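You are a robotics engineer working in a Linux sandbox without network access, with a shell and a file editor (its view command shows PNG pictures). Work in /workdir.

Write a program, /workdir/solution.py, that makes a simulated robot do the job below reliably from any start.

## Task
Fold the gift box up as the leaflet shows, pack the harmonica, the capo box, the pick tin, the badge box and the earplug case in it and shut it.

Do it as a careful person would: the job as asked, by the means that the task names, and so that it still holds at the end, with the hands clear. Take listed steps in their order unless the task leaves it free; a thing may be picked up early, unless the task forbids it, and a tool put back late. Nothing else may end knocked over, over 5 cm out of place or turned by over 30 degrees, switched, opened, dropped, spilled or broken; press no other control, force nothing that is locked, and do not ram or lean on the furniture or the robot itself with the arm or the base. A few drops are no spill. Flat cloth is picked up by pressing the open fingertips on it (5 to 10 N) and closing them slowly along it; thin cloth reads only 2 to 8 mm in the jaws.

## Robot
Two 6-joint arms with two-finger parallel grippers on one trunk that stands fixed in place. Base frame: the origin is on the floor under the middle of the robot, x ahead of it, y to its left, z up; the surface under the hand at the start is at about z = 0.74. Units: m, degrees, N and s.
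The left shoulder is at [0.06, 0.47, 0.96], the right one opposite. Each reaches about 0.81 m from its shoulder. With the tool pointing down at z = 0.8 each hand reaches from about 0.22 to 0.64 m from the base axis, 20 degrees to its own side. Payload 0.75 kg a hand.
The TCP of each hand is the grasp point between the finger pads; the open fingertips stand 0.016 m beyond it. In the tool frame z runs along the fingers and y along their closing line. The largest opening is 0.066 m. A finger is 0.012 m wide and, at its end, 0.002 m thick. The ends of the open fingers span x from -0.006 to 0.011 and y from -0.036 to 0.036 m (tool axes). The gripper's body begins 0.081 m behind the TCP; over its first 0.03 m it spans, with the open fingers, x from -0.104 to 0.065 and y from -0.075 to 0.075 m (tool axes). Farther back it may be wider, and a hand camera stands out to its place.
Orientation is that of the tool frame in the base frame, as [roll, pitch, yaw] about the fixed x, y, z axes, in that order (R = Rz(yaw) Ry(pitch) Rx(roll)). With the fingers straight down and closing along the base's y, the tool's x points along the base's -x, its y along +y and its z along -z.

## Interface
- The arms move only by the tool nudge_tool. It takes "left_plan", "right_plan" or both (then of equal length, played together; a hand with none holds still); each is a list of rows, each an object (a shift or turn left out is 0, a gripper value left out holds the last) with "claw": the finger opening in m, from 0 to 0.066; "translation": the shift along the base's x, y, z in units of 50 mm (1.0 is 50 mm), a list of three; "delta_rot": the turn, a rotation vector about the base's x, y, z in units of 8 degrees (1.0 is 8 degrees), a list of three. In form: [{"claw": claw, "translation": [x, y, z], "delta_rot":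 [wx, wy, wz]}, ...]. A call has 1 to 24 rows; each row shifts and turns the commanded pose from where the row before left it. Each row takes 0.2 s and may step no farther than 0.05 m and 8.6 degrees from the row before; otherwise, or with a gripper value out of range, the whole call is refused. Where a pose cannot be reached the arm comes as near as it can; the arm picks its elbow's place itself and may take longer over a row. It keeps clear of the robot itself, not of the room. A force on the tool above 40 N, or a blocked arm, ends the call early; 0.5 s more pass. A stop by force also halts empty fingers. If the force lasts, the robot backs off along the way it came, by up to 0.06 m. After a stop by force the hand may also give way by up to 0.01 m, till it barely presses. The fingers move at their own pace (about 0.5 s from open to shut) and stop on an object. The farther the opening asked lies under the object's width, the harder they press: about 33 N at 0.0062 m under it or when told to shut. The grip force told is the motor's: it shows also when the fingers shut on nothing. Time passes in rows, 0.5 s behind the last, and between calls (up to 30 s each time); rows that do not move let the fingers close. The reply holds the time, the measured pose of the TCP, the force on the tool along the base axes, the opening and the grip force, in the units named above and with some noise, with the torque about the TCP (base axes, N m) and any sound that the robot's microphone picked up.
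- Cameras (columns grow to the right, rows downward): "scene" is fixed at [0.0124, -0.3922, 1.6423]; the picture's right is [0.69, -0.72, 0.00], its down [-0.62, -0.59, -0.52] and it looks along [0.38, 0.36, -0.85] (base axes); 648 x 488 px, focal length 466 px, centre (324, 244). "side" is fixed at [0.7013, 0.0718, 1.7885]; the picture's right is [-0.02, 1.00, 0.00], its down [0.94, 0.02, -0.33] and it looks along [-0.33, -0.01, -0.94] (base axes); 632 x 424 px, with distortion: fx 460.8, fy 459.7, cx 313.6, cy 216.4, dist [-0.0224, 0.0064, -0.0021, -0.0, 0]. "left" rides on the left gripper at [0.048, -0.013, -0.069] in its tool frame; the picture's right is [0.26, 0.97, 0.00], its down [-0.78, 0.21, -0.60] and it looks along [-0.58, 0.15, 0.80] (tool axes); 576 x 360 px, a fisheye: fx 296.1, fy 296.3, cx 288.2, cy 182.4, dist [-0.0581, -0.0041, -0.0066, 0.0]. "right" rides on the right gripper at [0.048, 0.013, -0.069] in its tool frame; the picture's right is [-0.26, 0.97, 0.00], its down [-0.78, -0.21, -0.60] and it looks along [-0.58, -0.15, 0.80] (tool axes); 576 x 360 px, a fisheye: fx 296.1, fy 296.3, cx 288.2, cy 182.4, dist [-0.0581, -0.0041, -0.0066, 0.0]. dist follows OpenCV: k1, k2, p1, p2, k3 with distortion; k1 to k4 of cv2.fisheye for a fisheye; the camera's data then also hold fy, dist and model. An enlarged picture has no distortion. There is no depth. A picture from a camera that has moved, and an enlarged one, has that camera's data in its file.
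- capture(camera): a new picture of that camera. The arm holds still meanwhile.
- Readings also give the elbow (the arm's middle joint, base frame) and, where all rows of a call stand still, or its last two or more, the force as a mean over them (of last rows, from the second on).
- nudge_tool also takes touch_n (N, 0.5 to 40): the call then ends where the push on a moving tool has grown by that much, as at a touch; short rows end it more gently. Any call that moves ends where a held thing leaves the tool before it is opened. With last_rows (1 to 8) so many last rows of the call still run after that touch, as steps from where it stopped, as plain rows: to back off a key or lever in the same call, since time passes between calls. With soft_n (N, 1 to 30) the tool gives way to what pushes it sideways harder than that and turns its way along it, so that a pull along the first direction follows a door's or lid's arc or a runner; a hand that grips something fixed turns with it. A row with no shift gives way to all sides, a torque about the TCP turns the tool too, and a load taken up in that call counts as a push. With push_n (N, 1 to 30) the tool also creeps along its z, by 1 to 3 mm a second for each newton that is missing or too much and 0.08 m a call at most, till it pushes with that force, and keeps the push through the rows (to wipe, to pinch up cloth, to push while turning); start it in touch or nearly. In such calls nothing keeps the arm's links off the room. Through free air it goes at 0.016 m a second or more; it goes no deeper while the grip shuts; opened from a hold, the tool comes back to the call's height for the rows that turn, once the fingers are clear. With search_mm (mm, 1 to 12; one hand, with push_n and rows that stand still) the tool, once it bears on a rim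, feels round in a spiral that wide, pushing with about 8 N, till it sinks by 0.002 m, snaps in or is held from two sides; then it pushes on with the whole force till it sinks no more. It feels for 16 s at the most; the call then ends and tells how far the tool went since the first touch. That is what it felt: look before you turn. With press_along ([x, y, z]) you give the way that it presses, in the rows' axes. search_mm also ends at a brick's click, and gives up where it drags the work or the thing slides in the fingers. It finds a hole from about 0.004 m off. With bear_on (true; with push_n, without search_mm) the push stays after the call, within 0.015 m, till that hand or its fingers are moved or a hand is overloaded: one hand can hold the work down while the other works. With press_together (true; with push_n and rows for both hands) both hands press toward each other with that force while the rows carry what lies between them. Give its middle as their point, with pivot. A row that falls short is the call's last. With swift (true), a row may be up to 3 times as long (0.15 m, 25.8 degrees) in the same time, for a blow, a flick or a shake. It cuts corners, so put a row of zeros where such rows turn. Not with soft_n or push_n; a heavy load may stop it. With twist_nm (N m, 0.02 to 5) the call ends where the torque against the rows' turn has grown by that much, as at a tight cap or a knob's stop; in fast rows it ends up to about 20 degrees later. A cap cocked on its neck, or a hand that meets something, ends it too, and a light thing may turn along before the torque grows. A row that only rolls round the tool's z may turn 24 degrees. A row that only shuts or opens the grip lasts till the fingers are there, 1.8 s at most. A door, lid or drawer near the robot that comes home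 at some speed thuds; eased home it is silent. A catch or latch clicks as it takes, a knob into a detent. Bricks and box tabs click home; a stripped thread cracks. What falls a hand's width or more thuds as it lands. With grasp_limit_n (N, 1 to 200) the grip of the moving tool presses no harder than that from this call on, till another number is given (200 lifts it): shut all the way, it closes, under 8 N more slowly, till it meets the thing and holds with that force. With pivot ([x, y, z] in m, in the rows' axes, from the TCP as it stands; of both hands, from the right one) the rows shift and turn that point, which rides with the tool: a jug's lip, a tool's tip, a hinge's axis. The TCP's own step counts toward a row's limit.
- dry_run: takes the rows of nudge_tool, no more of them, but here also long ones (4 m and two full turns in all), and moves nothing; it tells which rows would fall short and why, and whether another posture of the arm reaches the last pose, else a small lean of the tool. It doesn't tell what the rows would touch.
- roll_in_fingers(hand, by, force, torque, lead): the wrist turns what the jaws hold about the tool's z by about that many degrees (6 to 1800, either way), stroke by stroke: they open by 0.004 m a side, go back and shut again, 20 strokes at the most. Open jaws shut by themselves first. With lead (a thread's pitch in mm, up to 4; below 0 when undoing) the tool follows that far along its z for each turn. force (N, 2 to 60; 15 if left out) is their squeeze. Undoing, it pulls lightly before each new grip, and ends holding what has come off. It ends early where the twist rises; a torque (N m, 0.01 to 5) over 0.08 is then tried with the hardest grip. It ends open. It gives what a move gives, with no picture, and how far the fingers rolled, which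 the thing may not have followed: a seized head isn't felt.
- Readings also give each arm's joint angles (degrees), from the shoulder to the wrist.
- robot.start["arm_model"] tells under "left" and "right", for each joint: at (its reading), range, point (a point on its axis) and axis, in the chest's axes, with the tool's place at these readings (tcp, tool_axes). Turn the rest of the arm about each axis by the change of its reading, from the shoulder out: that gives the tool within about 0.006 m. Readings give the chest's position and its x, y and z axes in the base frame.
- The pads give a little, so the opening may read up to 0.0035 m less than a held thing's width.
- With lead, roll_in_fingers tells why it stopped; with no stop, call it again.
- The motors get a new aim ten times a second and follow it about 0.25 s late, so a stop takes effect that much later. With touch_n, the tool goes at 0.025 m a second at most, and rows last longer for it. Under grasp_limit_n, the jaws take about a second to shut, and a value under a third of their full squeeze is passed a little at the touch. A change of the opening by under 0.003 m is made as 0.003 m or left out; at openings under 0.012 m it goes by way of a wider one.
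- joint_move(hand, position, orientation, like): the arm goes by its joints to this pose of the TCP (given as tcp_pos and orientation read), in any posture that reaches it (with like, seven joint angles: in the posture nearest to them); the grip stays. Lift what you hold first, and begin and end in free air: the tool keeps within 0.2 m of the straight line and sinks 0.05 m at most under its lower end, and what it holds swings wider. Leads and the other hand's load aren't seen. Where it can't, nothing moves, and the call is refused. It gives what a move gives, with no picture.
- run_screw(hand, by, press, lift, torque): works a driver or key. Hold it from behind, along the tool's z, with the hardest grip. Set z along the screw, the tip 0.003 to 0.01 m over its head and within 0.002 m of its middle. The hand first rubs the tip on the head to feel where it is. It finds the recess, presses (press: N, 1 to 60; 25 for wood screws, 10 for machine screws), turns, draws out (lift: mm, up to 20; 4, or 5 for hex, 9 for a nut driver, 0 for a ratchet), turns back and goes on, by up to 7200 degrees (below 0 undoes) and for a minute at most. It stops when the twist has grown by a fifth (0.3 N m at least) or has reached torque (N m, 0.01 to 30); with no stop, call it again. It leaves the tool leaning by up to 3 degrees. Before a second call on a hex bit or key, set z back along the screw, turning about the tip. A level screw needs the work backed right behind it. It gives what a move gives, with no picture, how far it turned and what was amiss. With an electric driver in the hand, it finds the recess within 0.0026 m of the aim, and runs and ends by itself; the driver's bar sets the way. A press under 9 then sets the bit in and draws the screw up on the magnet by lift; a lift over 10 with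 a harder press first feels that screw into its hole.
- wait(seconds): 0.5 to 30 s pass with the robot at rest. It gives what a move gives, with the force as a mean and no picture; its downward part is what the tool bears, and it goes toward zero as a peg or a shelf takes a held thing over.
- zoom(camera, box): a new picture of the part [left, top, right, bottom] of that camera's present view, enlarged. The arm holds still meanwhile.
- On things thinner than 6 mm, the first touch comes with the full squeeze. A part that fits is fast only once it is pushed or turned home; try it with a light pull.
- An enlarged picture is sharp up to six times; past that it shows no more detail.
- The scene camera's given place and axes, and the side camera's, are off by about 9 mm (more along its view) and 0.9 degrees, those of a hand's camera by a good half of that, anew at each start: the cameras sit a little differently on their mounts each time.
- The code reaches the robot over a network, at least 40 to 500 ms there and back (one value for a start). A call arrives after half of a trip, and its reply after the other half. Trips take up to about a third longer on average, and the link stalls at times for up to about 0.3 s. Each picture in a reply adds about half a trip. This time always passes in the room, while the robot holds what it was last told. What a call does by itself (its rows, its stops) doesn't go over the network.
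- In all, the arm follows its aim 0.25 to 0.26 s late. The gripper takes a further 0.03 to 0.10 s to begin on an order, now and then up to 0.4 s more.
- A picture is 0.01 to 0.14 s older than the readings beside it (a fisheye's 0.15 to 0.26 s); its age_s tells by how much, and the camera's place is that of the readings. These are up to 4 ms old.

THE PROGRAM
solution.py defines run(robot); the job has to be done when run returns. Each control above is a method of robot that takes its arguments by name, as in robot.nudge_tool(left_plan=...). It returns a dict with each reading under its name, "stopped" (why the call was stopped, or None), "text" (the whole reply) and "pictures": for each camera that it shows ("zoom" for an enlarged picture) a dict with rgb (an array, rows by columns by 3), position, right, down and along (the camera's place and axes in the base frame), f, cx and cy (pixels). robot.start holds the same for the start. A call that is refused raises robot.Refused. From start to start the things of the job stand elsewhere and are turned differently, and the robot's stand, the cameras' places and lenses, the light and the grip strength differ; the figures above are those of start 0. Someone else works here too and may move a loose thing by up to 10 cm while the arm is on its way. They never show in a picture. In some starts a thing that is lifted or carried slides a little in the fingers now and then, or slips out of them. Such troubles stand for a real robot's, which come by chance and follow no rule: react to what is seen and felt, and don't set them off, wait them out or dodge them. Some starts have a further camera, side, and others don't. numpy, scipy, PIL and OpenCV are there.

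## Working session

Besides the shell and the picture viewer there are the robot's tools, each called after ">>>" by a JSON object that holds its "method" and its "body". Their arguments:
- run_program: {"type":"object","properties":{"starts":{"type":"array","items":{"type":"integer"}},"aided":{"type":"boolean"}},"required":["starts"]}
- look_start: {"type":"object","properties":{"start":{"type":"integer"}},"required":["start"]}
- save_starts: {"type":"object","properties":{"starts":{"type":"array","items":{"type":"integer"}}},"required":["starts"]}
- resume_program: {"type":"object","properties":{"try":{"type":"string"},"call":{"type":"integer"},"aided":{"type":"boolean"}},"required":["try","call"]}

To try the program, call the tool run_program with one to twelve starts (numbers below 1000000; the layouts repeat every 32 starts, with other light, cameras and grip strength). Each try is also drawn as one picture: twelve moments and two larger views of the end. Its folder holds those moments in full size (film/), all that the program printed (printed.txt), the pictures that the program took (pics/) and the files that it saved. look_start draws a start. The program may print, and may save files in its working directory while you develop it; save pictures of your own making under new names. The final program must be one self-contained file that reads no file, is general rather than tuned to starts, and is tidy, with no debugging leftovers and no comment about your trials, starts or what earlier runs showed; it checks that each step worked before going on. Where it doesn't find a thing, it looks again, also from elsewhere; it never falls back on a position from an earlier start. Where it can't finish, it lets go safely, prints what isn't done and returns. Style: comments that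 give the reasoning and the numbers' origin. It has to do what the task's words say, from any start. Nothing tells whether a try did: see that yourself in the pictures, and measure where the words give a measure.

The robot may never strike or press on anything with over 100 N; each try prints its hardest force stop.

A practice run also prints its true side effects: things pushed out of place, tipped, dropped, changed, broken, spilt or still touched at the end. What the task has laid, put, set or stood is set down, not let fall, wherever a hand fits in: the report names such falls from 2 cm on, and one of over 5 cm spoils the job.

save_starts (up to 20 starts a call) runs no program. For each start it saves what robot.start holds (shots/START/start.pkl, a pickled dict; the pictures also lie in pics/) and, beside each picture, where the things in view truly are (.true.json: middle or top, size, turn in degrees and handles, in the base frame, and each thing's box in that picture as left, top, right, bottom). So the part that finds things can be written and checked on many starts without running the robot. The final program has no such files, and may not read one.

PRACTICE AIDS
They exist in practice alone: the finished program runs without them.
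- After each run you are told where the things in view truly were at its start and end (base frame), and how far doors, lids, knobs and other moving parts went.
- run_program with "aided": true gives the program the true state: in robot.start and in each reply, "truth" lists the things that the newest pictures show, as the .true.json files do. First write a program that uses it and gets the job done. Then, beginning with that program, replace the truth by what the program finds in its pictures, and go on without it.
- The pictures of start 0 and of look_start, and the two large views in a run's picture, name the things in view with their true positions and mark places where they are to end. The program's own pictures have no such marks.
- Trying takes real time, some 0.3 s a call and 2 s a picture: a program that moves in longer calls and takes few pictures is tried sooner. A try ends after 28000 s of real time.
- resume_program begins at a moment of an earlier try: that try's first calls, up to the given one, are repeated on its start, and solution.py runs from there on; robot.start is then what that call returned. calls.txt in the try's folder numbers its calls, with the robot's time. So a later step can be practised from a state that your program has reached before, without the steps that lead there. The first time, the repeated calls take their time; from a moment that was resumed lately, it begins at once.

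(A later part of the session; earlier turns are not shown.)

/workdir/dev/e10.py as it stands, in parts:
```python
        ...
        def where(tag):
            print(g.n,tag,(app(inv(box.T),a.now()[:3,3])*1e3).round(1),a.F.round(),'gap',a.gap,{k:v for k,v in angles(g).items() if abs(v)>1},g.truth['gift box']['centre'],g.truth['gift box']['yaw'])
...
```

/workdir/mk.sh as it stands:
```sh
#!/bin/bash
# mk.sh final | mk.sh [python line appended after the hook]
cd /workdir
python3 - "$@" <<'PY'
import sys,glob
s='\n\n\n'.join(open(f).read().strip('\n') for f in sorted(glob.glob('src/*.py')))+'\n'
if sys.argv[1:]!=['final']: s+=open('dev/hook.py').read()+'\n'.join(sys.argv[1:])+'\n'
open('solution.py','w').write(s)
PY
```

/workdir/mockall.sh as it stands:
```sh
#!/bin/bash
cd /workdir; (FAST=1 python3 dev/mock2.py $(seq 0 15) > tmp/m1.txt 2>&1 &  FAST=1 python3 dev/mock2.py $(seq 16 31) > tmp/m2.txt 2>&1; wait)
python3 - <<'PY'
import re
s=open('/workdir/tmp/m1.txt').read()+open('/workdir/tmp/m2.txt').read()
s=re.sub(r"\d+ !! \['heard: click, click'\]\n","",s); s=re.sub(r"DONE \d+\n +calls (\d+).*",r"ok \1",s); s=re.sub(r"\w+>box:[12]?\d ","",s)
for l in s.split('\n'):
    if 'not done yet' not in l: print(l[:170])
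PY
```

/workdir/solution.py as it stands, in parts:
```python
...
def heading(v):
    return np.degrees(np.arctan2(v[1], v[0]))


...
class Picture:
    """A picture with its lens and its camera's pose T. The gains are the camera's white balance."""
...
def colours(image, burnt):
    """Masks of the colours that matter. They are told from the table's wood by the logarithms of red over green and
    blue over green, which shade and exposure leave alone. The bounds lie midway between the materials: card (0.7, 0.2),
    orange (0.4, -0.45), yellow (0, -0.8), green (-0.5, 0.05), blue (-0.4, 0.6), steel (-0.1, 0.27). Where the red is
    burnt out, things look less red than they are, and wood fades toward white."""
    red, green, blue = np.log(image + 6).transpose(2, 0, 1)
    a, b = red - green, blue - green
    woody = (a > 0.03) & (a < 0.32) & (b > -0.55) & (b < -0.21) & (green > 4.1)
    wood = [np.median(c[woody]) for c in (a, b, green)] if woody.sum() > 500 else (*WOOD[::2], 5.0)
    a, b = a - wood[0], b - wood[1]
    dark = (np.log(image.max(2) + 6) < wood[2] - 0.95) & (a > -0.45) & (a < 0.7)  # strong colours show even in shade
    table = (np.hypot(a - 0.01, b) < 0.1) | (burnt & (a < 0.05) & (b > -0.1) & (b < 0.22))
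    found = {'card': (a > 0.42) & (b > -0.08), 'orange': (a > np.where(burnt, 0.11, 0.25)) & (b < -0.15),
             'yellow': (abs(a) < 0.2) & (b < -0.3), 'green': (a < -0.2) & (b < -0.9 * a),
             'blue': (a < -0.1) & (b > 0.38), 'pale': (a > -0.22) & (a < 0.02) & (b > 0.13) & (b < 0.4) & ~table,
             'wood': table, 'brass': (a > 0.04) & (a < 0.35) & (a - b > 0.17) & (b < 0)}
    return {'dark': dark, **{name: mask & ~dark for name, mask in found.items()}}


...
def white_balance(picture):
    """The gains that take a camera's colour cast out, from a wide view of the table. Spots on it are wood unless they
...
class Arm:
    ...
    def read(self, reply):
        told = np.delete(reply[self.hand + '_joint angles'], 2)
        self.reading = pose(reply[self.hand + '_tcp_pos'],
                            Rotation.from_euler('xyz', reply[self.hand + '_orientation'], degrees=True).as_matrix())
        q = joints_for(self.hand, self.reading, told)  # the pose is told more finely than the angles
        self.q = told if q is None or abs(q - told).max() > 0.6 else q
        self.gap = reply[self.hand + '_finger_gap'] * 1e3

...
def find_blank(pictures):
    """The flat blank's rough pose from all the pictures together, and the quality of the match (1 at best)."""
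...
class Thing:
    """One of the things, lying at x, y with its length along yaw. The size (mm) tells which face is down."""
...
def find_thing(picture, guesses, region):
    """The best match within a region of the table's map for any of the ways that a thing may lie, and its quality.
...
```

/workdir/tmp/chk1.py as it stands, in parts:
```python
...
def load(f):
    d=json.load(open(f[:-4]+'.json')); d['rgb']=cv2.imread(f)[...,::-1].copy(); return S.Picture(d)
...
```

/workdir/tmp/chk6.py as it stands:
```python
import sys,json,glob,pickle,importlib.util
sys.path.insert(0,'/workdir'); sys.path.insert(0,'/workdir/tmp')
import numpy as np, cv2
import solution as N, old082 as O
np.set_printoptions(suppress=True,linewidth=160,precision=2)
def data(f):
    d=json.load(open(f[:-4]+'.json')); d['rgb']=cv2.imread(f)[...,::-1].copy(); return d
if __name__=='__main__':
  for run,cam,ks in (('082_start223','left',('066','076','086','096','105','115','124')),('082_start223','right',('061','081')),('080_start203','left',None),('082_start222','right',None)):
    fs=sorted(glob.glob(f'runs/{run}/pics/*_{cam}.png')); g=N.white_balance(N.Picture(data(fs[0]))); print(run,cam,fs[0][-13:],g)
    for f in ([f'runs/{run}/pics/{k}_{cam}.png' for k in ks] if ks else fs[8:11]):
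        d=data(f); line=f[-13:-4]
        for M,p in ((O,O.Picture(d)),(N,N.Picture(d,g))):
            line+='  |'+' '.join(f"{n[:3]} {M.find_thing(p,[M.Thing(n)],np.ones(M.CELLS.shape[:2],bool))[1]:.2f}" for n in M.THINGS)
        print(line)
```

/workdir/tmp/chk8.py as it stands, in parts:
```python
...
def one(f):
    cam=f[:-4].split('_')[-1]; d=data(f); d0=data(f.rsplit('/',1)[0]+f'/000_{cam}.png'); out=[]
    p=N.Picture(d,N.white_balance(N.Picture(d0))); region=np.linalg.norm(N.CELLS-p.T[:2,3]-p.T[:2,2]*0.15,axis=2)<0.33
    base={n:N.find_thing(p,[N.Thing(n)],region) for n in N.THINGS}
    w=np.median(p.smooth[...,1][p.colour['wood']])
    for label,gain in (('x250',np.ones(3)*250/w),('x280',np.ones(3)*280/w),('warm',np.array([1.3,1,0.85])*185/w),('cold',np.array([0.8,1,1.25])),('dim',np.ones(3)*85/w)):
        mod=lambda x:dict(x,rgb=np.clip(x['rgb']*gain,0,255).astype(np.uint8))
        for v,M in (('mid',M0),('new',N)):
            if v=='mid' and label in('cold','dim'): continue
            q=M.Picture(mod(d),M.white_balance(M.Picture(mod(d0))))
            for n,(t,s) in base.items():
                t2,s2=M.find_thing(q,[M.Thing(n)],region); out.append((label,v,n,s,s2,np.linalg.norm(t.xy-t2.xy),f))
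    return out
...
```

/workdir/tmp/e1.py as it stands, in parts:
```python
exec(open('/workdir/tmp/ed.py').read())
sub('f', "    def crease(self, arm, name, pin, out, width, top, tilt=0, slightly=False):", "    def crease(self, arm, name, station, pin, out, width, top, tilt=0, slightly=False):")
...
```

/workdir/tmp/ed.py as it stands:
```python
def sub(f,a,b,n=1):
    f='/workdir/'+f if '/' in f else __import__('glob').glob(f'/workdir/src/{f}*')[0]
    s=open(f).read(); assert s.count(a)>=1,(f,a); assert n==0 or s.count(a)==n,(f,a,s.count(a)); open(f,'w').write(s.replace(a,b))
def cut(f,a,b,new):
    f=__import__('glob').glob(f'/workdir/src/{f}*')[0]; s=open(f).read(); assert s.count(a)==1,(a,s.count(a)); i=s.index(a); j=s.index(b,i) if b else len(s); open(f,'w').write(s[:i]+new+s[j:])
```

View /workdir/tmp/a.png

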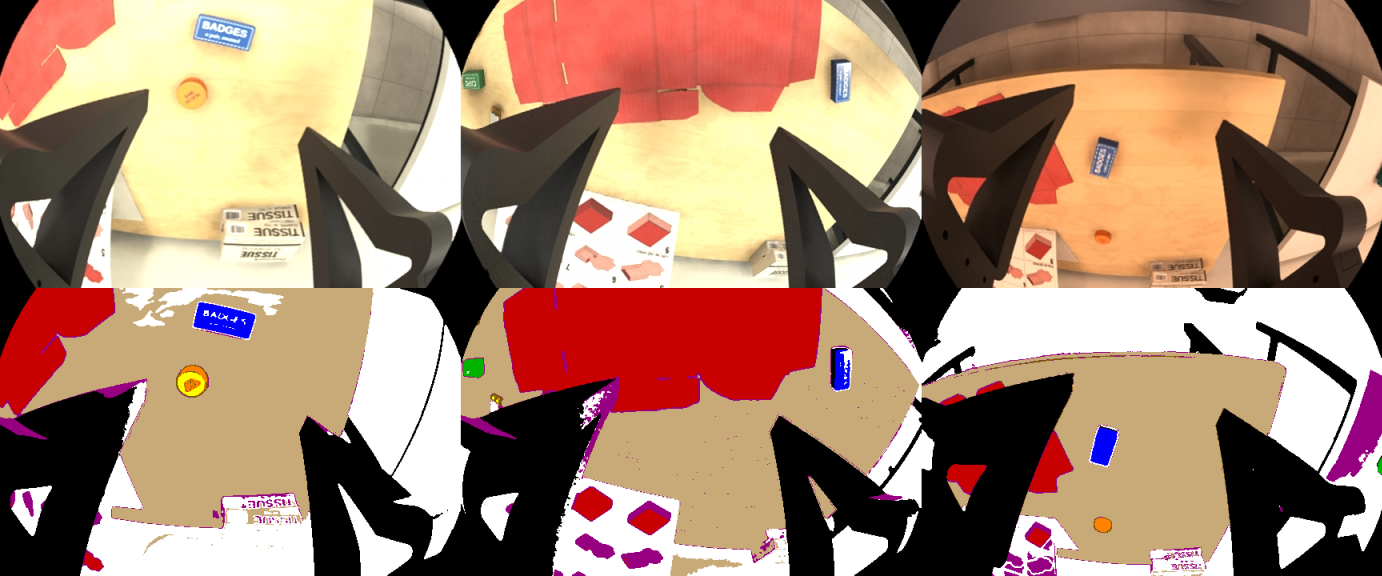

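```bash
cd /workdir && python3 - <<'EOF'
exec(open('/workdir/tmp/ed.py').read())
sub('a',"""    a, b = a - wood[0], b - wood[1]
""","""    a, b = np.maximum(a - wood[0], np.where(burnt, 0, -np.inf)), b - wood[1]
""")
sub('a',"(burnt & (a < 0.05) & (b > -0.1) & (b < 0.22))","(burnt & (a < 0.05) & (b > 0) & (b < 0.22))")
sub('a','''    burnt out, things look less red than they are, and wood fades toward white."""''','''    burnt out, things look less red than they are, so none counts as less red than wood, which fades toward white."""''')
EOF
./mk.sh final && awk 'length>120' solution.py; sed -i "s/if v=='mid' and label in('cold','dim'): continue/if v=='mid' or label in('cold','dim'): continue/" tmp/chk8.py; python3 tmp/chk8.py | grep new; python3 - <<'EOF'
import pickle
for r in pickle.load(open('/workdir/tmp/w8.pkl','rb')):
    if r[4]>0.52 and r[5]>0.02: print(r)
EOF
cat > tmp/chk9.py <<'EOF'
# old against new on the unchanged pictures of the unaided runs: things' scores and the card's edges
import sys; sys.path.insert(0,'/workdir/tmp')
from chk6 import *
from multiprocessing import Pool
def one(dd):
    out=[]; al=sorted(glob.glob(dd+'/pics/*.png')); G={c:N.white_balance(N.Picture(data(dd+f'/pics/000_{c}.png'))) for c in ('left','right')}
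    for f in [f for f in al if 58<int(f.split('/')[-1].split('_')[0])<72]+al[-14:-2:3]:
        cam=f[:-4].split('_')[-1]; d=data(f); p,o=N.Picture(d,G[cam]),O.Picture(d); region=np.linalg.norm(N.CELLS-p.T[:2,3]-p.T[:2,2]*0.15,axis=2)<0.33
        for n in N.THINGS:
            (t,s),(t2,s2)=O.find_thing(o,[O.Thing(n)],region),N.find_thing(p,[N.Thing(n)],region); out.append((n,s,s2,np.linalg.norm(t.xy-t2.xy),f))
    return out,G
if __name__=='__main__':
    res=Pool(2).map(one,[d for d in sorted(glob.glob('runs/08[02]_start*')) if '223' not in d]); R=sum((r[0] for r in res),[])
    print(np.percentile([g*np.ones(3) for r in res for g in r[1].values()],[0,50,100],axis=0), sum(np.ndim(g)==0 for r in res for g in r[1].values()))
    for n in N.THINGS:
        A=np.array([r[1:4] for r in R if r[0]==n]); T=A[A[:,0]>0.52]
        print(n,len(T),'change',np.percentile(T[:,1]-T[:,0],[0,5,50,95,100]),'lost',(T[:,1]<0.52).sum(),'gained',((A[:,0]<=0.52)&(A[:,1]>0.52)).sum(),'shift mm',np.percentile(T[:,2]*1e3,[50,95,100]))
    for r in R:
        if (r[1]>0.52)!=(r[2]>0.52): print(r[0],round(r[1],2),round(r[2],2),round(r[3],3),r[4])
EOF
time python3 tmp/chk9.py
```

```text
x250 new: har 12/13 med 0.70 false 0 | cap 11/11 med 0.84 false 0 | pic 13/14 med 0.86 false 0 | bad 8/8 med 0.83 false 0 | ear 9/9 med 0.79 false 0 | 
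x280 new: har 6/13 med 0.49 false 1 | cap 8/11 med 0.65 false 0 | pic 11/14 med 0.67 false 0 | bad 7/8 med 0.81 false 0 | ear 8/9 med 0.82 false 0 | 
warm new: har 11/13 med 0.71 false 0 | cap 11/11 med 0.83 false 0 | pic 12/14 med 0.87 false 0 | bad 8/8 med 0.84 false 0 | ear 9/9 med 0.79 false 0 | 
cold new: 
dim new: 
('x280', 'new', 'harmonica', np.float64(0.2589457551688059), np.float64(0.5351117093881971), np.float64(0.21564090521049128), 'runs/082_start213/pics/071_right.png')
[[0.91 1.   0.89]
 [1.   1.   1.01]
 [1.1  1.   1.09]] 0
harmonica 50 change [-0.01 -0.    0.    0.01  0.01] lost 0 gained 1 shift mm [0.  1.4 3. ]
capo box 57 change [-0.01 -0.    0.    0.    0.01] lost 0 gained 0 shift mm [0.   1.06 1.5 ]
pick tin 55 change [-0.01 -0.    0.    0.01  0.02] lost 1 gained 0 shift mm [0.   1.71 9.28]
badge box 46 change [-0.02 -0.01 -0.    0.01  0.1 ] lost 0 gained 0 shift mm [0.   0.65 2.14]
earplug case 24 change [-0.   -0.    0.    0.07  0.14] lost 0 gained 0 shift mm [0.   0.78 4.61]
harmonica 0.0 0.58 0.002 runs/080_start205/pics/817_right.png
pick tin 0.52 0.52 0.004 runs/082_start221/pics/830_right.png
real	2m8.417s
user	4m1.523s
sys	0m4.653s
```

```bash
cd /workdir && cat > tmp/chk10.py <<'EOF'
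import sys; sys.path.insert(0,'/workdir/tmp')
from chk6 import *
from multiprocessing import Pool
def one(d):
    s=pickle.load(open(d+'/start.pkl','rb')); t=[t for f in glob.glob(d+'/pics/*.true.json') for t in json.load(open(f))['things'] if t['name']=='gift box'][0]
    G={c:N.white_balance(N.Picture(x)) for c,x in s['pictures'].items()}
    b,q=N.find_blank([N.Picture(x,G[c]) for c,x in s['pictures'].items()])
    return q,np.linalg.norm(b.T[:2,3]-t['centre'][:2])*1e3,abs((N.heading(b.T[:,1])-90-t['yaw']+180)%360-180),sum(np.ndim(g)==0 for g in G.values())
if __name__=='__main__':
    A=np.array(Pool(2).map(one,sorted(glob.glob('shots/*')))); print(len(A),'quality, mm, deg, cameras left unbalanced'); print(np.percentile(A,[0,5,50,95,100],axis=0))
EOF
time python3 tmp/chk10.py; ./mk.sh && time ./mockall.sh | cut -c1-110; ./mk.sh final; md5sum solution.py
```

```text
132 quality, mm, deg, cameras left unbalanced
[[ 0.6   0.    0.    0.  ]
 [ 0.67  2.56  0.    0.  ]
 [ 0.76  8.25  1.    0.  ]
 [ 0.84 17.48  2.    0.  ]
 [ 0.88 25.    5.    0.  ]]
0 harm:10   File "solution.py", line 501, in claw
    self.call('nudge_tool', **{arm.hand + '_plan': [row]}, grasp_limit_n=limit)
    ~~~~~~~~~^^^^^^^^^^^^^^^^^^^^^^^^^^^^^^^^^^^^^^^^^^^^^^^^^^^^^^^^^^^^^^^^^^
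  File "solution.py", line 2052, in call
    return call0(self, name, **kw)
  File "solution.py", line 427, in call
    reply = getattr(self.robot, name)(**arguments)
  File "solution.py", line 2003, in call
    r = getattr(s.robot, name)(**kw)
  File "/workdir/dev/mock2.py", line 47, in nudge_tool
    if 'claw' in row: s.gap[h]=s.grip(row['claw'],names)
                               ~~~~~~^^^^^^^^^^^^^^^^^^^
  File "/workdir/dev/mock2.py", line 32, in grip
    if 'carry' in names and 'go' not in names: return local('carry','width')/1e3-0.001
                                                      ~~~~~~~~~~~~~~~~~~~~~~^~~~
TypeError: unsupported operand type(s) for /: 'NoneType' and 'float'

   calls 12 pics 3 time 18
1 capo:10   File "solution.py", line 501, in claw
    self.call('nudge_tool', **{arm.hand + '_plan': [row]}, grasp_limit_n=limit)
    ~~~~~~~~~^^^^^^^^^^^^^^^^^^^^^^^^^^^^^^^^^^^^^^^^^^^^^^^^^^^^^^^^^^^^^^^^^^
  File "solution.py", line 2052, in call
    return call0(self, name, **kw)
  File "solution.py", line 427, in call
    reply = getattr(self.robot, name)(**arguments)
  File "solution.py", line 2003, in call
    r = getattr(s.robot, name)(**kw)
  File "/workdir/dev/mock2.py", line 47, in nudge_tool
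    if 'claw' in row: s.gap[h]=s.grip(row['claw'],names)
                               ~~~~~~^^^^^^^^^^^^^^^^^^^
  File "/workdir/dev/mock2.py", line 32, in grip
    if 'carry' in names and 'go' not in names: return local('carry','width')/1e3-0.001
                                                      ~~~~~~~~~~~~~~~~~~~~~~^~~~
TypeError: unsupported operand type(s) for /: 'NoneType' and 'float'

   calls 12 pics 3 time 18
2 capo:18   File "solution.py", line 501, in claw
    self.call('nudge_tool', **{arm.hand + '_plan': [row]}, grasp_limit_n=limit)
    ~~~~~~~~~^^^^^^^^^^^^^^^^^^^^^^^^^^^^^^^^^^^^^^^^^^^^^^^^^^^^^^^^^^^^^^^^^^
  File "solution.py", line 2052, in call
    return call0(self, name, **kw)
  File "solution.py", line 427, in call
    reply = getattr(self.robot, name)(**arguments)
  File "solution.py", line 2003, in call
    r = getattr(s.robot, name)(**kw)
  File "/workdir/dev/mock2.py", line 47, in nudge_tool
    if 'claw' in row: s.gap[h]=s.grip(row['claw'],names)
                               ~~~~~~^^^^^^^^^^^^^^^^^^^
  File "/workdir/dev/mock2.py", line 32, in grip
    if 'carry' in names and 'go' not in names: return local('carry','width')/1e3-0.001
                                                      ~~~~~~~~~~~~~~~~~~~~~~^~~~
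TypeError: unsupported operand type(s) for /: 'NoneType' and 'float'

   calls 12 pics 3 time 18
3 harm:16   File "solution.py", line 501, in claw
    self.call('nudge_tool', **{arm.hand + '_plan': [row]}, grasp_limit_n=limit)
    ~~~~~~~~~^^^^^^^^^^^^^^^^^^^^^^^^^^^^^^^^^^^^^^^^^^^^^^^^^^^^^^^^^^^^^^^^^^
  File "solution.py", line 2052, in call
    return call0(self, name, **kw)
  File "solution.py", line 427, in call
    reply = getattr(self.robot, name)(**arguments)
  File "solution.py", line 2003, in call
    r = getattr(s.robot, name)(**kw)
  File "/workdir/dev/mock2.py", line 47, in nudge_tool
    if 'claw' in row: s.gap[h]=s.grip(row['claw'],names)
                               ~~~~~~^^^^^^^^^^^^^^^^^^^
  File "/workdir/dev/mock2.py", line 32, in grip
    if 'carry' in names and 'go' not in names: return local('carry','width')/1e3-0.001
                                                      ~~~~~~~~~~~~~~~~~~~~~~^~~~
TypeError: unsupported operand type(s) for /: 'NoneType' and 'float'

   calls 12 pics 3 time 19
4 capo:13   File "solution.py", line 501, in claw
    self.call('nudge_tool', **{arm.hand + '_plan': [row]}, grasp_limit_n=limit)
    ~~~~~~~~~^^^^^^^^^^^^^^^^^^^^^^^^^^^^^^^^^^^^^^^^^^^^^^^^^^^^^^^^^^^^^^^^^^
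  File "solution.py", line 2052, in call
    return call0(self, name, **kw)
  File "solution.py", line 427, in call
    reply = getattr(self.robot, name)(**arguments)
  File "solution.py", line 2003, in call
    r = getattr(s.robot, name)(**kw)
  File "/workdir/dev/mock2.py", line 47, in nudge_tool
    if 'claw' in row: s.gap[h]=s.grip(row['claw'],names)
                               ~~~~~~^^^^^^^^^^^^^^^^^^^
  File "/workdir/dev/mock2.py", line 32, in grip
    if 'carry' in names and 'go' not in names: return local('carry','width')/1e3-0.001
                                                      ~~~~~~~~~~~~~~~~~~~~~~^~~~
TypeError: unsupported operand type(s) for /: 'NoneType' and 'float'

   calls 12 pics 3 time 17
5 pick:9   File "solution.py", line 501, in claw
    self.call('nudge_tool', **{arm.hand + '_plan': [row]}, grasp_limit_n=limit)
    ~~~~~~~~~^^^^^^^^^^^^^^^^^^^^^^^^^^^^^^^^^^^^^^^^^^^^^^^^^^^^^^^^^^^^^^^^^^
  File "solution.py", line 2052, in call
    return call0(self, name, **kw)
  File "solution.py", line 427, in call
    reply = getattr(self.robot, name)(**arguments)
  File "solution.py", line 2003, in call
    r = getattr(s.robot, name)(**kw)
  File "/workdir/dev/mock2.py", line 47, in nudge_tool
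    if 'claw' in row: s.gap[h]=s.grip(row['claw'],names)
                               ~~~~~~^^^^^^^^^^^^^^^^^^^
  File "/workdir/dev/mock2.py", line 32, in grip
    if 'carry' in names and 'go' not in names: return local('carry','width')/1e3-0.001
                                                      ~~~~~~~~~~~~~~~~~~~~~~^~~~
TypeError: unsupported operand type(s) for /: 'NoneType' and 'float'

   calls 12 pics 3 time 18
6 pick:15   File "solution.py", line 501, in claw
    self.call('nudge_tool', **{arm.hand + '_plan': [row]}, grasp_limit_n=limit)
    ~~~~~~~~~^^^^^^^^^^^^^^^^^^^^^^^^^^^^^^^^^^^^^^^^^^^^^^^^^^^^^^^^^^^^^^^^^^
  File "solution.py", line 2052, in call
    return call0(self, name, **kw)
  File "solution.py", line 427, in call
    reply = getattr(self.robot, name)(**arguments)
  File "solution.py", line 2003, in call
    r = getattr(s.robot, name)(**kw)
  File "/workdir/dev/mock2.py", line 47, in nudge_tool
    if 'claw' in row: s.gap[h]=s.grip(row['claw'],names)
                               ~~~~~~^^^^^^^^^^^^^^^^^^^
  File "/workdir/dev/mock2.py", line 32, in grip
    if 'carry' in names and 'go' not in names: return local('carry','width')/1e3-0.001
                                                      ~~~~~~~~~~~~~~~~~~~~~~^~~~
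TypeError: unsupported operand type(s) for /: 'NoneType' and 'float'

   calls 12 pics 3 time 18
7 harm:5   File "solution.py", line 501, in claw
    self.call('nudge_tool', **{arm.hand + '_plan': [row]}, grasp_limit_n=limit)
    ~~~~~~~~~^^^^^^^^^^^^^^^^^^^^^^^^^^^^^^^^^^^^^^^^^^^^^^^^^^^^^^^^^^^^^^^^^^
  File "solution.py", line 2052, in call
    return call0(self, name, **kw)
  File "solution.py", line 427, in call
    reply = getattr(self.robot, name)(**arguments)
  File "solution.py", line 2003, in call
    r = getattr(s.robot, name)(**kw)
  File "/workdir/dev/mock2.py", line 47, in nudge_tool
    if 'claw' in row: s.gap[h]=s.grip(row['claw'],names)
                               ~~~~~~^^^^^^^^^^^^^^^^^^^
  File "/workdir/dev/mock2.py", line 32, in grip
    if 'carry' in names and 'go' not in names: return local('carry','width')/1e3-0.001
                                                      ~~~~~~~~~~~~~~~~~~~~~~^~~~
TypeError: unsupported operand type(s) for /: 'NoneType' and 'float'

   calls 12 pics 3 time 19
8 pick:9   File "solution.py", line 501, in claw
    self.call('nudge_tool', **{arm.hand + '_plan': [row]}, grasp_limit_n=limit)
    ~~~~~~~~~^^^^^^^^^^^^^^^^^^^^^^^^^^^^^^^^^^^^^^^^^^^^^^^^^^^^^^^^^^^^^^^^^^
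  File "solution.py", line 2052, in call
    return call0(self, name, **kw)
  File "solution.py", line 427, in call
    reply = getattr(self.robot, name)(**arguments)
  File "solution.py", line 2003, in call
    r = getattr(s.robot, name)(**kw)
  File "/workdir/dev/mock2.py", line 47, in nudge_tool
    if 'claw' in row: s.gap[h]=s.grip(row['claw'],names)
                               ~~~~~~^^^^^^^^^^^^^^^^^^^
  File "/workdir/dev/mock2.py", line 32, in grip
    if 'carry' in names and 'go' not in names: return local('carry','width')/1e3-0.001
                                                      ~~~~~~~~~~~~~~~~~~~~~~^~~~
TypeError: unsupported operand type(s) for /: 'NoneType' and 'float'

   calls 12 pics 3 time 17
9 harm:4   File "solution.py", line 501, in claw
    self.call('nudge_tool', **{arm.hand + '_plan': [row]}, grasp_limit_n=limit)
    ~~~~~~~~~^^^^^^^^^^^^^^^^^^^^^^^^^^^^^^^^^^^^^^^^^^^^^^^^^^^^^^^^^^^^^^^^^^
  File "solution.py", line 2052, in call
    return call0(self, name, **kw)
  File "solution.py", line 427, in call
    reply = getattr(self.robot, name)(**arguments)
  File "solution.py", line 2003, in call
    r = getattr(s.robot, name)(**kw)
  File "/workdir/dev/mock2.py", line 47, in nudge_tool
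    if 'claw' in row: s.gap[h]=s.grip(row['claw'],names)
                               ~~~~~~^^^^^^^^^^^^^^^^^^^
  File "/workdir/dev/mock2.py", line 32, in grip
    if 'carry' in names and 'go' not in names: return local('carry','width')/1e3-0.001
                                                      ~~~~~~~~~~~~~~~~~~~~~~^~~~
TypeError: unsupported operand type(s) for /: 'NoneType' and 'float'

   calls 12 pics 3 time 18
10 capo:15   File "solution.py", line 501, in claw
    self.call('nudge_tool', **{arm.hand + '_plan': [row]}, grasp_limit_n=limit)
    ~~~~~~~~~^^^^^^^^^^^^^^^^^^^^^^^^^^^^^^^^^^^^^^^^^^^^^^^^^^^^^^^^^^^^^^^^^^
  File "solution.py", line 2052, in call
    return call0(self, name, **kw)
  File "solution.py", line 427, in call
    reply = getattr(self.robot, name)(**arguments)
  File "solution.py", line 2003, in call
    r = getattr(s.robot, name)(**kw)
  File "/workdir/dev/mock2.py", line 47, in nudge_tool
    if 'claw' in row: s.gap[h]=s.grip(row['claw'],names)
                               ~~~~~~^^^^^^^^^^^^^^^^^^^
  File "/workdir/dev/mock2.py", line 32, in grip
    if 'carry' in names and 'go' not in names: return local('carry','width')/1e3-0.001
                                                      ~~~~~~~~~~~~~~~~~~~~~~^~~~
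TypeError: unsupported operand type(s) for /: 'NoneType' and 'float'

   calls 12 pics 3 time 18
11 harm:3   File "solution.py", line 501, in claw
    self.call('nudge_tool', **{arm.hand + '_plan': [row]}, grasp_limit_n=limit)
    ~~~~~~~~~^^^^^^^^^^^^^^^^^^^^^^^^^^^^^^^^^^^^^^^^^^^^^^^^^^^^^^^^^^^^^^^^^^
  File "solution.py", line 2052, in call
    return call0(self, name, **kw)
  File "solution.py", line 427, in call
    reply = getattr(self.robot, name)(**arguments)
  File "solution.py", line 2003, in call
    r = getattr(s.robot, name)(**kw)
  File "/workdir/dev/mock2.py", line 47, in nudge_tool
    if 'claw' in row: s.gap[h]=s.grip(row['claw'],names)
                               ~~~~~~^^^^^^^^^^^^^^^^^^^
  File "/workdir/dev/mock2.py", line 32, in grip
    if 'carry' in names and 'go' not in names: return local('carry','width')/1e3-0.001
                                                      ~~~~~~~~~~~~~~~~~~~~~~^~~~
TypeError: unsupported operand type(s) for /: 'NoneType' and 'float'

   calls 12 pics 3 time 18
12 harm:5   File "solution.py", line 501, in claw
    self.call('nudge_tool', **{arm.hand + '_plan': [row]}, grasp_limit_n=limit)
    ~~~~~~~~~^^^^^^^^^^^^^^^^^^^^^^^^^^^^^^^^^^^^^^^^^^^^^^^^^^^^^^^^^^^^^^^^^^
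  File "solution.py", line 2052, in call
    return call0(self, name, **kw)
  File "solution.py", line 427, in call
    reply = getattr(self.robot, name)(**arguments)
  File "solution.py", line 2003, in call
    r = getattr(s.robot, name)(**kw)
  File "/workdir/dev/mock2.py", line 47, in nudge_tool
    if 'claw' in row: s.gap[h]=s.grip(row['claw'],names)
                               ~~~~~~^^^^^^^^^^^^^^^^^^^
  File "/workdir/dev/mock2.py", line 32, in grip
    if 'carry' in names and 'go' not in names: return local('carry','width')/1e3-0.001
                                                      ~~~~~~~~~~~~~~~~~~~~~~^~~~
TypeError: unsupported operand type(s) for /: 'NoneType' and 'float'

   calls 12 pics 3 time 19
13 harm:18   File "solution.py", line 501, in claw
    self.call('nudge_tool', **{arm.hand + '_plan': [row]}, grasp_limit_n=limit)
    ~~~~~~~~~^^^^^^^^^^^^^^^^^^^^^^^^^^^^^^^^^^^^^^^^^^^^^^^^^^^^^^^^^^^^^^^^^^
  File "solution.py", line 2052, in call
    return call0(self, name, **kw)
  File "solution.py", line 427, in call
    reply = getattr(self.robot, name)(**arguments)
  File "solution.py", line 2003, in call
    r = getattr(s.robot, name)(**kw)
  File "/workdir/dev/mock2.py", line 47, in nudge_tool
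    if 'claw' in row: s.gap[h]=s.grip(row['claw'],names)
                               ~~~~~~^^^^^^^^^^^^^^^^^^^
  File "/workdir/dev/mock2.py", line 32, in grip
    if 'carry' in names and 'go' not in names: return local('carry','width')/1e3-0.001
                                                      ~~~~~~~~~~~~~~~~~~~~~~^~~~
TypeError: unsupported operand type(s) for /: 'NoneType' and 'float'

   calls 12 pics 3 time 18
14 capo:13   File "solution.py", line 501, in claw
    self.call('nudge_tool', **{arm.hand + '_plan': [row]}, grasp_limit_n=limit)
    ~~~~~~~~~^^^^^^^^^^^^^^^^^^^^^^^^^^^^^^^^^^^^^^^^^^^^^^^^^^^^^^^^^^^^^^^^^^
  File "solution.py", line 2052, in call
    return call0(self, name, **kw)
  File "solution.py", line 427, in call
    reply = getattr(self.robot, name)(**arguments)
  File "solution.py", line 2003, in call
    r = getattr(s.robot, name)(**kw)
  File "/workdir/dev/mock2.py", line 47, in nudge_tool
    if 'claw' in row: s.gap[h]=s.grip(row['claw'],names)
                               ~~~~~~^^^^^^^^^^^^^^^^^^^
  File "/workdir/dev/mock2.py", line 32, in grip
    if 'carry' in names and 'go' not in names: return local('carry','width')/1e3-0.001
                                                      ~~~~~~~~~~~~~~~~~~~~~~^~~~
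TypeError: unsupported operand type(s) for /: 'NoneType' and 'float'

   calls 12 pics 3 time 18
15 harm:5   File "solution.py", line 501, in claw
    self.call('nudge_tool', **{arm.hand + '_plan': [row]}, grasp_limit_n=limit)
    ~~~~~~~~~^^^^^^^^^^^^^^^^^^^^^^^^^^^^^^^^^^^^^^^^^^^^^^^^^^^^^^^^^^^^^^^^^^
  File "solution.py", line 2052, in call
    return call0(self, name, **kw)
  File "solution.py", line 427, in call
    reply = getattr(self.robot, name)(**arguments)
  File "solution.py", line 2003, in call
    r = getattr(s.robot, name)(**kw)
  File "/workdir/dev/mock2.py", line 47, in nudge_tool
    if 'claw' in row: s.gap[h]=s.grip(row['claw'],names)
                               ~~~~~~^^^^^^^^^^^^^^^^^^^
  File "/workdir/dev/mock2.py", line 32, in grip
    if 'carry' in names and 'go' not in names: return local('carry','width')/1e3-0.001
< truncated lines 291-297 >
...^^^^^^^
  File "solution.py", line 2052, in call
    return call0(self, name, **kw)
  File "solution.py", line 427, in call
    reply = getattr(self.robot, name)(**arguments)
  File "solution.py", line 2003, in call
    r = getattr(s.robot, name)(**kw)
  File "/workdir/dev/mock2.py", line 47, in nudge_tool
    if 'claw' in row: s.gap[h]=s.grip(row['claw'],names)
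                               ~~~~~~^^^^^^^^^^^^^^^^^^^
  File "/workdir/dev/mock2.py", line 32, in grip
    if 'carry' in names and 'go' not in names: return local('carry','width')/1e3-0.001
                                                      ~~~~~~~~~~~~~~~~~~~~~~^~~~
TypeError: unsupported operand type(s) for /: 'NoneType' and 'float'

   calls 12 pics 3 time 19
17 pick:11   File "solution.py", line 501, in claw
    self.call('nudge_tool', **{arm.hand + '_plan': [row]}, grasp_limit_n=limit)
    ~~~~~~~~~^^^^^^^^^^^^^^^^^^^^^^^^^^^^^^^^^^^^^^^^^^^^^^^^^^^^^^^^^^^^^^^^^^
  File "solution.py", line 2052, in call
    return call0(self, name, **kw)
  File "solution.py", line 427, in call
    reply = getattr(self.robot, name)(**arguments)
  File "solution.py", line 2003, in call
    r = getattr(s.robot, name)(**kw)
  File "/workdir/dev/mock2.py", line 47, in nudge_tool
    if 'claw' in row: s.gap[h]=s.grip(row['claw'],names)
                               ~~~~~~^^^^^^^^^^^^^^^^^^^
  File "/workdir/dev/mock2.py", line 32, in grip
    if 'carry' in names and 'go' not in names: return local('carry','width')/1e3-0.001
                                                      ~~~~~~~~~~~~~~~~~~~~~~^~~~
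TypeError: unsupported operand type(s) for /: 'NoneType' and 'float'

   calls 12 pics 3 time 17
18 capo:6   File "solution.py", line 501, in claw
    self.call('nudge_tool', **{arm.hand + '_plan': [row]}, grasp_limit_n=limit)
    ~~~~~~~~~^^^^^^^^^^^^^^^^^^^^^^^^^^^^^^^^^^^^^^^^^^^^^^^^^^^^^^^^^^^^^^^^^^
  File "solution.py", line 2052, in call
    return call0(self, name, **kw)
  File "solution.py", line 427, in call
    reply = getattr(self.robot, name)(**arguments)
  File "solution.py", line 2003, in call
    r = getattr(s.robot, name)(**kw)
  File "/workdir/dev/mock2.py", line 47, in nudge_tool
    if 'claw' in row: s.gap[h]=s.grip(row['claw'],names)
                               ~~~~~~^^^^^^^^^^^^^^^^^^^
  File "/workdir/dev/mock2.py", line 32, in grip
    if 'carry' in names and 'go' not in names: return local('carry','width')/1e3-0.001
                                                      ~~~~~~~~~~~~~~~~~~~~~~^~~~
TypeError: unsupported operand type(s) for /: 'NoneType' and 'float'

   calls 12 pics 3 time 19
19 harm:6   File "solution.py", line 501, in claw
    self.call('nudge_tool', **{arm.hand + '_plan': [row]}, grasp_limit_n=limit)
    ~~~~~~~~~^^^^^^^^^^^^^^^^^^^^^^^^^^^^^^^^^^^^^^^^^^^^^^^^^^^^^^^^^^^^^^^^^^
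  File "solution.py", line 2052, in call
    return call0(self, name, **kw)
  File "solution.py", line 427, in call
    reply = getattr(self.robot, name)(**arguments)
  File "solution.py", line 2003, in call
    r = getattr(s.robot, name)(**kw)
  File "/workdir/dev/mock2.py", line 47, in nudge_tool
    if 'claw' in row: s.gap[h]=s.grip(row['claw'],names)
                               ~~~~~~^^^^^^^^^^^^^^^^^^^
  File "/workdir/dev/mock2.py", line 32, in grip
    if 'carry' in names and 'go' not in names: return local('carry','width')/1e3-0.001
                                                      ~~~~~~~~~~~~~~~~~~~~~~^~~~
TypeError: unsupported operand type(s) for /: 'NoneType' and 'float'

   calls 12 pics 3 time 19
20 badg:14   File "solution.py", line 501, in claw
    self.call('nudge_tool', **{arm.hand + '_plan': [row]}, grasp_limit_n=limit)
    ~~~~~~~~~^^^^^^^^^^^^^^^^^^^^^^^^^^^^^^^^^^^^^^^^^^^^^^^^^^^^^^^^^^^^^^^^^^
  File "solution.py", line 2052, in call
    return call0(self, name, **kw)
  File "solution.py", line 427, in call
    reply = getattr(self.robot, name)(**arguments)
  File "solution.py", line 2003, in call
    r = getattr(s.robot, name)(**kw)
  File "/workdir/dev/mock2.py", line 47, in nudge_tool
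    if 'claw' in row: s.gap[h]=s.grip(row['claw'],names)
                               ~~~~~~^^^^^^^^^^^^^^^^^^^
  File "/workdir/dev/mock2.py", line 32, in grip
    if 'carry' in names and 'go' not in names: return local('carry','width')/1e3-0.001
                                                      ~~~~~~~~~~~~~~~~~~~~~~^~~~
TypeError: unsupported operand type(s) for /: 'NoneType' and 'float'

   calls 11 pics 3 time 16
     find_all/calib/park {'left r': -594}
21 capo:5   File "solution.py", line 501, in claw
    self.call('nudge_tool', **{arm.hand + '_plan': [row]}, grasp_limit_n=limit)
    ~~~~~~~~~^^^^^^^^^^^^^^^^^^^^^^^^^^^^^^^^^^^^^^^^^^^^^^^^^^^^^^^^^^^^^^^^^^
  File "solution.py", line 2052, in call
    return call0(self, name, **kw)
  File "solution.py", line 427, in call
    reply = getattr(self.robot, name)(**arguments)
  File "solution.py", line 2003, in call
    r = getattr(s.robot, name)(**kw)
  File "/workdir/dev/mock2.py", line 47, in nudge_tool
    if 'claw' in row: s.gap[h]=s.grip(row['claw'],names)
                               ~~~~~~^^^^^^^^^^^^^^^^^^^
  File "/workdir/dev/mock2.py", line 32, in grip
    if 'carry' in names and 'go' not in names: return local('carry','width')/1e3-0.001
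                                                      ~~~~~~~~~~~~~~~~~~~~~~^~~~
TypeError: unsupported operand type(s) for /: 'NoneType' and 'float'

   calls 12 pics 3 time 18
22 capo:6   File "solution.py", line 501, in claw
    self.call('nudge_tool', **{arm.hand + '_plan': [row]}, grasp_limit_n=limit)
    ~~~~~~~~~^^^^^^^^^^^^^^^^^^^^^^^^^^^^^^^^^^^^^^^^^^^^^^^^^^^^^^^^^^^^^^^^^^
  File "solution.py", line 2052, in call
    return call0(self, name, **kw)
  File "solution.py", line 427, in call
    reply = getattr(self.robot, name)(**arguments)
  File "solution.py", line 2003, in call
    r = getattr(s.robot, name)(**kw)
  File "/workdir/dev/mock2.py", line 47, in nudge_tool
    if 'claw' in row: s.gap[h]=s.grip(row['claw'],names)
                               ~~~~~~^^^^^^^^^^^^^^^^^^^
  File "/workdir/dev/mock2.py", line 32, in grip
    if 'carry' in names and 'go' not in names: return local('carry','width')/1e3-0.001
                                                      ~~~~~~~~~~~~~~~~~~~~~~^~~~
TypeError: unsupported operand type(s) for /: 'NoneType' and 'float'

   calls 12 pics 3 time 19
23 harm:8   File "solution.py", line 501, in claw
    self.call('nudge_tool', **{arm.hand + '_plan': [row]}, grasp_limit_n=limit)
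    ~~~~~~~~~^^^^^^^^^^^^^^^^^^^^^^^^^^^^^^^^^^^^^^^^^^^^^^^^^^^^^^^^^^^^^^^^^^
  File "solution.py", line 2052, in call
    return call0(self, name, **kw)
  File "solution.py", line 427, in call
    reply = getattr(self.robot, name)(**arguments)
  File "solution.py", line 2003, in call
    r = getattr(s.robot, name)(**kw)
  File "/workdir/dev/mock2.py", line 47, in nudge_tool
    if 'claw' in row: s.gap[h]=s.grip(row['claw'],names)
                               ~~~~~~^^^^^^^^^^^^^^^^^^^
  File "/workdir/dev/mock2.py", line 32, in grip
    if 'carry' in names and 'go' not in names: return local('carry','width')/1e3-0.001
                                                      ~~~~~~~~~~~~~~~~~~~~~~^~~~
TypeError: unsupported operand type(s) for /: 'NoneType' and 'float'

   calls 12 pics 3 time 18
24 pick:5   File "solution.py", line 501, in claw
    self.call('nudge_tool', **{arm.hand + '_plan': [row]}, grasp_limit_n=limit)
    ~~~~~~~~~^^^^^^^^^^^^^^^^^^^^^^^^^^^^^^^^^^^^^^^^^^^^^^^^^^^^^^^^^^^^^^^^^^
  File "solution.py", line 2052, in call
    return call0(self, name, **kw)
  File "solution.py", line 427, in call
    reply = getattr(self.robot, name)(**arguments)
  File "solution.py", line 2003, in call
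    r = getattr(s.robot, name)(**kw)
  File "/workdir/dev/mock2.py", line 47, in nudge_tool
    if 'claw' in row: s.gap[h]=s.grip(row['claw'],names)
                               ~~~~~~^^^^^^^^^^^^^^^^^^^
  File "/workdir/dev/mock2.py", line 32, in grip
    if 'carry' in names and 'go' not in names: return local('carry','width')/1e3-0.001
                                                      ~~~~~~~~~~~~~~~~~~~~~~^~~~
TypeError: unsupported operand type(s) for /: 'NoneType' and 'float'

   calls 12 pics 3 time 18
25 harm:2   File "solution.py", line 501, in claw
    self.call('nudge_tool', **{arm.hand + '_plan': [row]}, grasp_limit_n=limit)
    ~~~~~~~~~^^^^^^^^^^^^^^^^^^^^^^^^^^^^^^^^^^^^^^^^^^^^^^^^^^^^^^^^^^^^^^^^^^
  File "solution.py", line 2052, in call
    return call0(self, name, **kw)
  File "solution.py", line 427, in call
    reply = getattr(self.robot, name)(**arguments)
  File "solution.py", line 2003, in call
    r = getattr(s.robot, name)(**kw)
  File "/workdir/dev/mock2.py", line 47, in nudge_tool
    if 'claw' in row: s.gap[h]=s.grip(row['claw'],names)
                               ~~~~~~^^^^^^^^^^^^^^^^^^^
  File "/workdir/dev/mock2.py", line 32, in grip
    if 'carry' in names and 'go' not in names: return local('carry','width')/1e3-0.001
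                                                      ~~~~~~~~~~~~~~~~~~~~~~^~~~
TypeError: unsupported operand type(s) for /: 'NoneType' and 'float'

   calls 12 pics 3 time 18
26 badg:4   File "solution.py", line 501, in claw
    self.call('nudge_tool', **{arm.hand + '_plan': [row]}, grasp_limit_n=limit)
    ~~~~~~~~~^^^^^^^^^^^^^^^^^^^^^^^^^^^^^^^^^^^^^^^^^^^^^^^^^^^^^^^^^^^^^^^^^^
  File "solution.py", line 2052, in call
    return call0(self, name, **kw)
  File "solution.py", line 427, in call
    reply = getattr(self.robot, name)(**arguments)
  File "solution.py", line 2003, in call
    r = getattr(s.robot, name)(**kw)
  File "/workdir/dev/mock2.py", line 47, in nudge_tool
    if 'claw' in row: s.gap[h]=s.grip(row['claw'],names)
                               ~~~~~~^^^^^^^^^^^^^^^^^^^
  File "/workdir/dev/mock2.py", line 32, in grip
    if 'carry' in names and 'go' not in names: return local('carry','width')/1e3-0.001
                                                      ~~~~~~~~~~~~~~~~~~~~~~^~~~
TypeError: unsupported operand type(s) for /: 'NoneType' and 'float'

   calls 11 pics 3 time 15
27 capo:12   File "solution.py", line 501, in claw
    self.call('nudge_tool', **{arm.hand + '_plan': [row]}, grasp_limit_n=limit)
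    ~~~~~~~~~^^^^^^^^^^^^^^^^^^^^^^^^^^^^^^^^^^^^^^^^^^^^^^^^^^^^^^^^^^^^^^^^^^
  File "solution.py", line 2052, in call
    return call0(self, name, **kw)
  File "solution.py", line 427, in call
    reply = getattr(self.robot, name)(**arguments)
  File "solution.py", line 2003, in call
    r = getattr(s.robot, name)(**kw)
  File "/workdir/dev/mock2.py", line 47, in nudge_tool
    if 'claw' in row: s.gap[h]=s.grip(row['claw'],names)
                               ~~~~~~^^^^^^^^^^^^^^^^^^^
  File "/workdir/dev/mock2.py", line 32, in grip
    if 'carry' in names and 'go' not in names: return local('carry','width')/1e3-0.001
                                                      ~~~~~~~~~~~~~~~~~~~~~~^~~~
TypeError: unsupported operand type(s) for /: 'NoneType' and 'float'

   calls 12 pics 3 time 17
28 badg:11   File "solution.py", line 501, in claw
    self.call('nudge_tool', **{arm.hand + '_plan': [row]}, grasp_limit_n=limit)
    ~~~~~~~~~^^^^^^^^^^^^^^^^^^^^^^^^^^^^^^^^^^^^^^^^^^^^^^^^^^^^^^^^^^^^^^^^^^
  File "solution.py", line 2052, in call
    return call0(self, name, **kw)
  File "solution.py", line 427, in call
    reply = getattr(self.robot, name)(**arguments)
  File "solution.py", line 2003, in call
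    r = getattr(s.robot, name)(**kw)
  File "/workdir/dev/mock2.py", line 47, in nudge_tool
    if 'claw' in row: s.gap[h]=s.grip(row['claw'],names)
                               ~~~~~~^^^^^^^^^^^^^^^^^^^
  File "/workdir/dev/mock2.py", line 32, in grip
    if 'carry' in names and 'go' not in names: return local('carry','width')/1e3-0.001
                                                      ~~~~~~~~~~~~~~~~~~~~~~^~~~
TypeError: unsupported operand type(s) for /: 'NoneType' and 'float'

   calls 11 pics 3 time 17
29 harm:6   File "solution.py", line 501, in claw
    self.call('nudge_tool', **{arm.hand + '_plan': [row]}, grasp_limit_n=limit)
    ~~~~~~~~~^^^^^^^^^^^^^^^^^^^^^^^^^^^^^^^^^^^^^^^^^^^^^^^^^^^^^^^^^^^^^^^^^^
  File "solution.py", line 2052, in call
    return call0(self, name, **kw)
  File "solution.py", line 427, in call
    reply = getattr(self.robot, name)(**arguments)
  File "solution.py", line 2003, in call
    r = getattr(s.robot, name)(**kw)
  File "/workdir/dev/mock2.py", line 47, in nudge_tool
    if 'claw' in row: s.gap[h]=s.grip(row['claw'],names)
                               ~~~~~~^^^^^^^^^^^^^^^^^^^
  File "/workdir/dev/mock2.py", line 32, in grip
    if 'carry' in names and 'go' not in names: return local('carry','width')/1e3-0.001
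                                                      ~~~~~~~~~~~~~~~~~~~~~~^~~~
TypeError: unsupported operand type(s) for /: 'NoneType' and 'float'

   calls 12 pics 3 time 18
30 pick:7   File "solution.py", line 501, in claw
    self.call('nudge_tool', **{arm.hand + '_plan': [row]}, grasp_limit_n=limit)
    ~~~~~~~~~^^^^^^^^^^^^^^^^^^^^^^^^^^^^^^^^^^^^^^^^^^^^^^^^^^^^^^^^^^^^^^^^^^
  File "solution.py", line 2052, in call
    return call0(self, name, **kw)
  File "solution.py", line 427, in call
    reply = getattr(self.robot, name)(**arguments)
  File "solution.py", line 2003, in call
    r = getattr(s.robot, name)(**kw)
  File "/workdir/dev/mock2.py", line 47, in nudge_tool
    if 'claw' in row: s.gap[h]=s.grip(row['claw'],names)
                               ~~~~~~^^^^^^^^^^^^^^^^^^^
  File "/workdir/dev/mock2.py", line 32, in grip
    if 'carry' in names and 'go' not in names: return local('carry','width')/1e3-0.001
                                                      ~~~~~~~~~~~~~~~~~~~~~~^~~~
TypeError: unsupported operand type(s) for /: 'NoneType' and 'float'

   calls 12 pics 3 time 17
31 pick:14   File "solution.py", line 501, in claw
    self.call('nudge_tool', **{arm.hand + '_plan': [row]}, grasp_limit_n=limit)
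    ~~~~~~~~~^^^^^^^^^^^^^^^^^^^^^^^^^^^^^^^^^^^^^^^^^^^^^^^^^^^^^^^^^^^^^^^^^^
  File "solution.py", line 2052, in call
    return call0(self, name, **kw)
  File "solution.py", line 427, in call
    reply = getattr(self.robot, name)(**arguments)
  File "solution.py", line 2003, in call
    r = getattr(s.robot, name)(**kw)
  File "/workdir/dev/mock2.py", line 47, in nudge_tool
    if 'claw' in row: s.gap[h]=s.grip(row['claw'],names)
                               ~~~~~~^^^^^^^^^^^^^^^^^^^
  File "/workdir/dev/mock2.py", line 32, in grip
    if 'carry' in names and 'go' not in names: return local('carry','width')/1e3-0.001
                                                      ~~~~~~~~~~~~~~~~~~~~~~^~~~
TypeError: unsupported operand type(s) for /: 'NoneType' and 'float'

   calls 12 pics 3 time 18

ec1bc608f9651bc8536fac90af27b12b  solution.py
real	1m33.144s
user	2m27.015s
sys	0m31.200s

real	0m26.530s
user	0m50.400s
sys	0m1.795s
```

```bash
cd /workdir && sed -i "s|return local('carry','width')/1e3-0.001|return (min if os.environ.get('TIP') else max)(local('carry','thing').size[1:])/1e3-0.001|" dev/mock2.py && ./mk.sh && (TIP=1 FAST=1 python3 dev/mock2.py 3 20 2>&1 | cut -c1-200 | grep -v "not done yet" | tail -24); ./mockall.sh | cut -c1-100 | head -50; ./mk.sh final; md5sum solution.py
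```

```text
3 harm:16 move the harmonica: the harmonica is not between the fingers
harm:16 capo:3 move the capo box: the capo box is not between the fingers
capo:3 badg:inf PULL badg:13 move the badge box: the badge box is not between the fingers
badg:13 352 !! ['heard: click, click']
harm>box:3 capo>box:4 pick>box:46 move the pick tin: the pick tin is not between the fingers
pick>box:46 badg>box:11 earp>box:13 move the earplug case: the earplug case is not between the fingers
earp>box:13 DONE 767
   calls 767 pics 69 time 1423
20 badg:14 move the badge box: the badge box is not between the fingers
badg:14 earp:5 move the earplug case: the earplug case is not between the fingers
earp:5 314 !! ['heard: click, click']
harm>box:23 move the harmonica: the harmonica is not between the fingers
harm>box:23 capo>box:8 move the capo box: the capo box is not between the fingers
capo>box:8 pick>box:10 move the pick tin: the pick tin is not between the fingers
pick>box:10 badg>box:12 earp>box:19 DONE 745
   calls 745 pics 66 time 1392
     find_all/calib/park {'left r': -594}
0 harm:10 pick:12 capo>box:inf capo:inf PULL pick>box:31 ok 690
1 capo:10 pick:15 badg:6 pick>box:31 ok 700
2 capo:18 pick:6 harm>box:inf harm:inf PULL pick>box:31 ok 691
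3 harm:16 capo:3 badg:inf PULL badg:13 pick>box:46 ok 705
4 capo:13 badg:8 ok 686
5 pick:9 badg:9 ok 686
6 pick:15 pick>box:31 ok 672
7 harm:5 capo:9 earp:4 ok 698
8 pick:9 badg:10 harm>box:46 pick>box:31 ok 687
9 harm:4 capo:8 badg:8 ok 699
10 capo:15 pick:5 pick>box:31 ok 684
11 harm:3 pick>box:31 ok 670
12 harm:5 capo:5 badg:14 earp:10 pick>box:38 ok 712
13 harm:18 capo:6 pick:3 pick>box:31 badg>box:41 ok 701
14 capo:13 pick:2 pick>box:31 ok 684
15 harm:5 earp:5 ok 683
16 capo:6 pick:12 earp:7 harm>box:135 harm:158 PULL pick>box:31 ok 707
17 pick:11 badg:4 pick>box:31 ok 685
18 capo:6 pick:6 badg:10 earp:4 pick>box:31 ok 712
19 harm:6 pick:13 badg:10 pick>box:31 ok 700
20 badg:14 earp:5 ok 685
     find_all/calib/park {'left r': -594}
21 capo:5 pick:8 pick>box:31 ok 685
22 capo:6 earp:17 ok 685
23 harm:8 badg:8 pick>box:31 ok 686
24 pick:5 badg:3 ok 684
25 harm:2 pick:8 earp:3 pick>box:31 ok 698
26 badg:4 capo>box:inf capo:inf PULL capo>box:37 ok 677
27 capo:12 badg:3 ok 686
28 badg:11 ok 668
29 harm:6 capo:10 pick:5 ok 697
30 pick:7 badg:4 ok 687
31 pick:14 harm>box:45 pick>box:31 ok 671

ec1bc608f9651bc8536fac90af27b12b  solution.py
```

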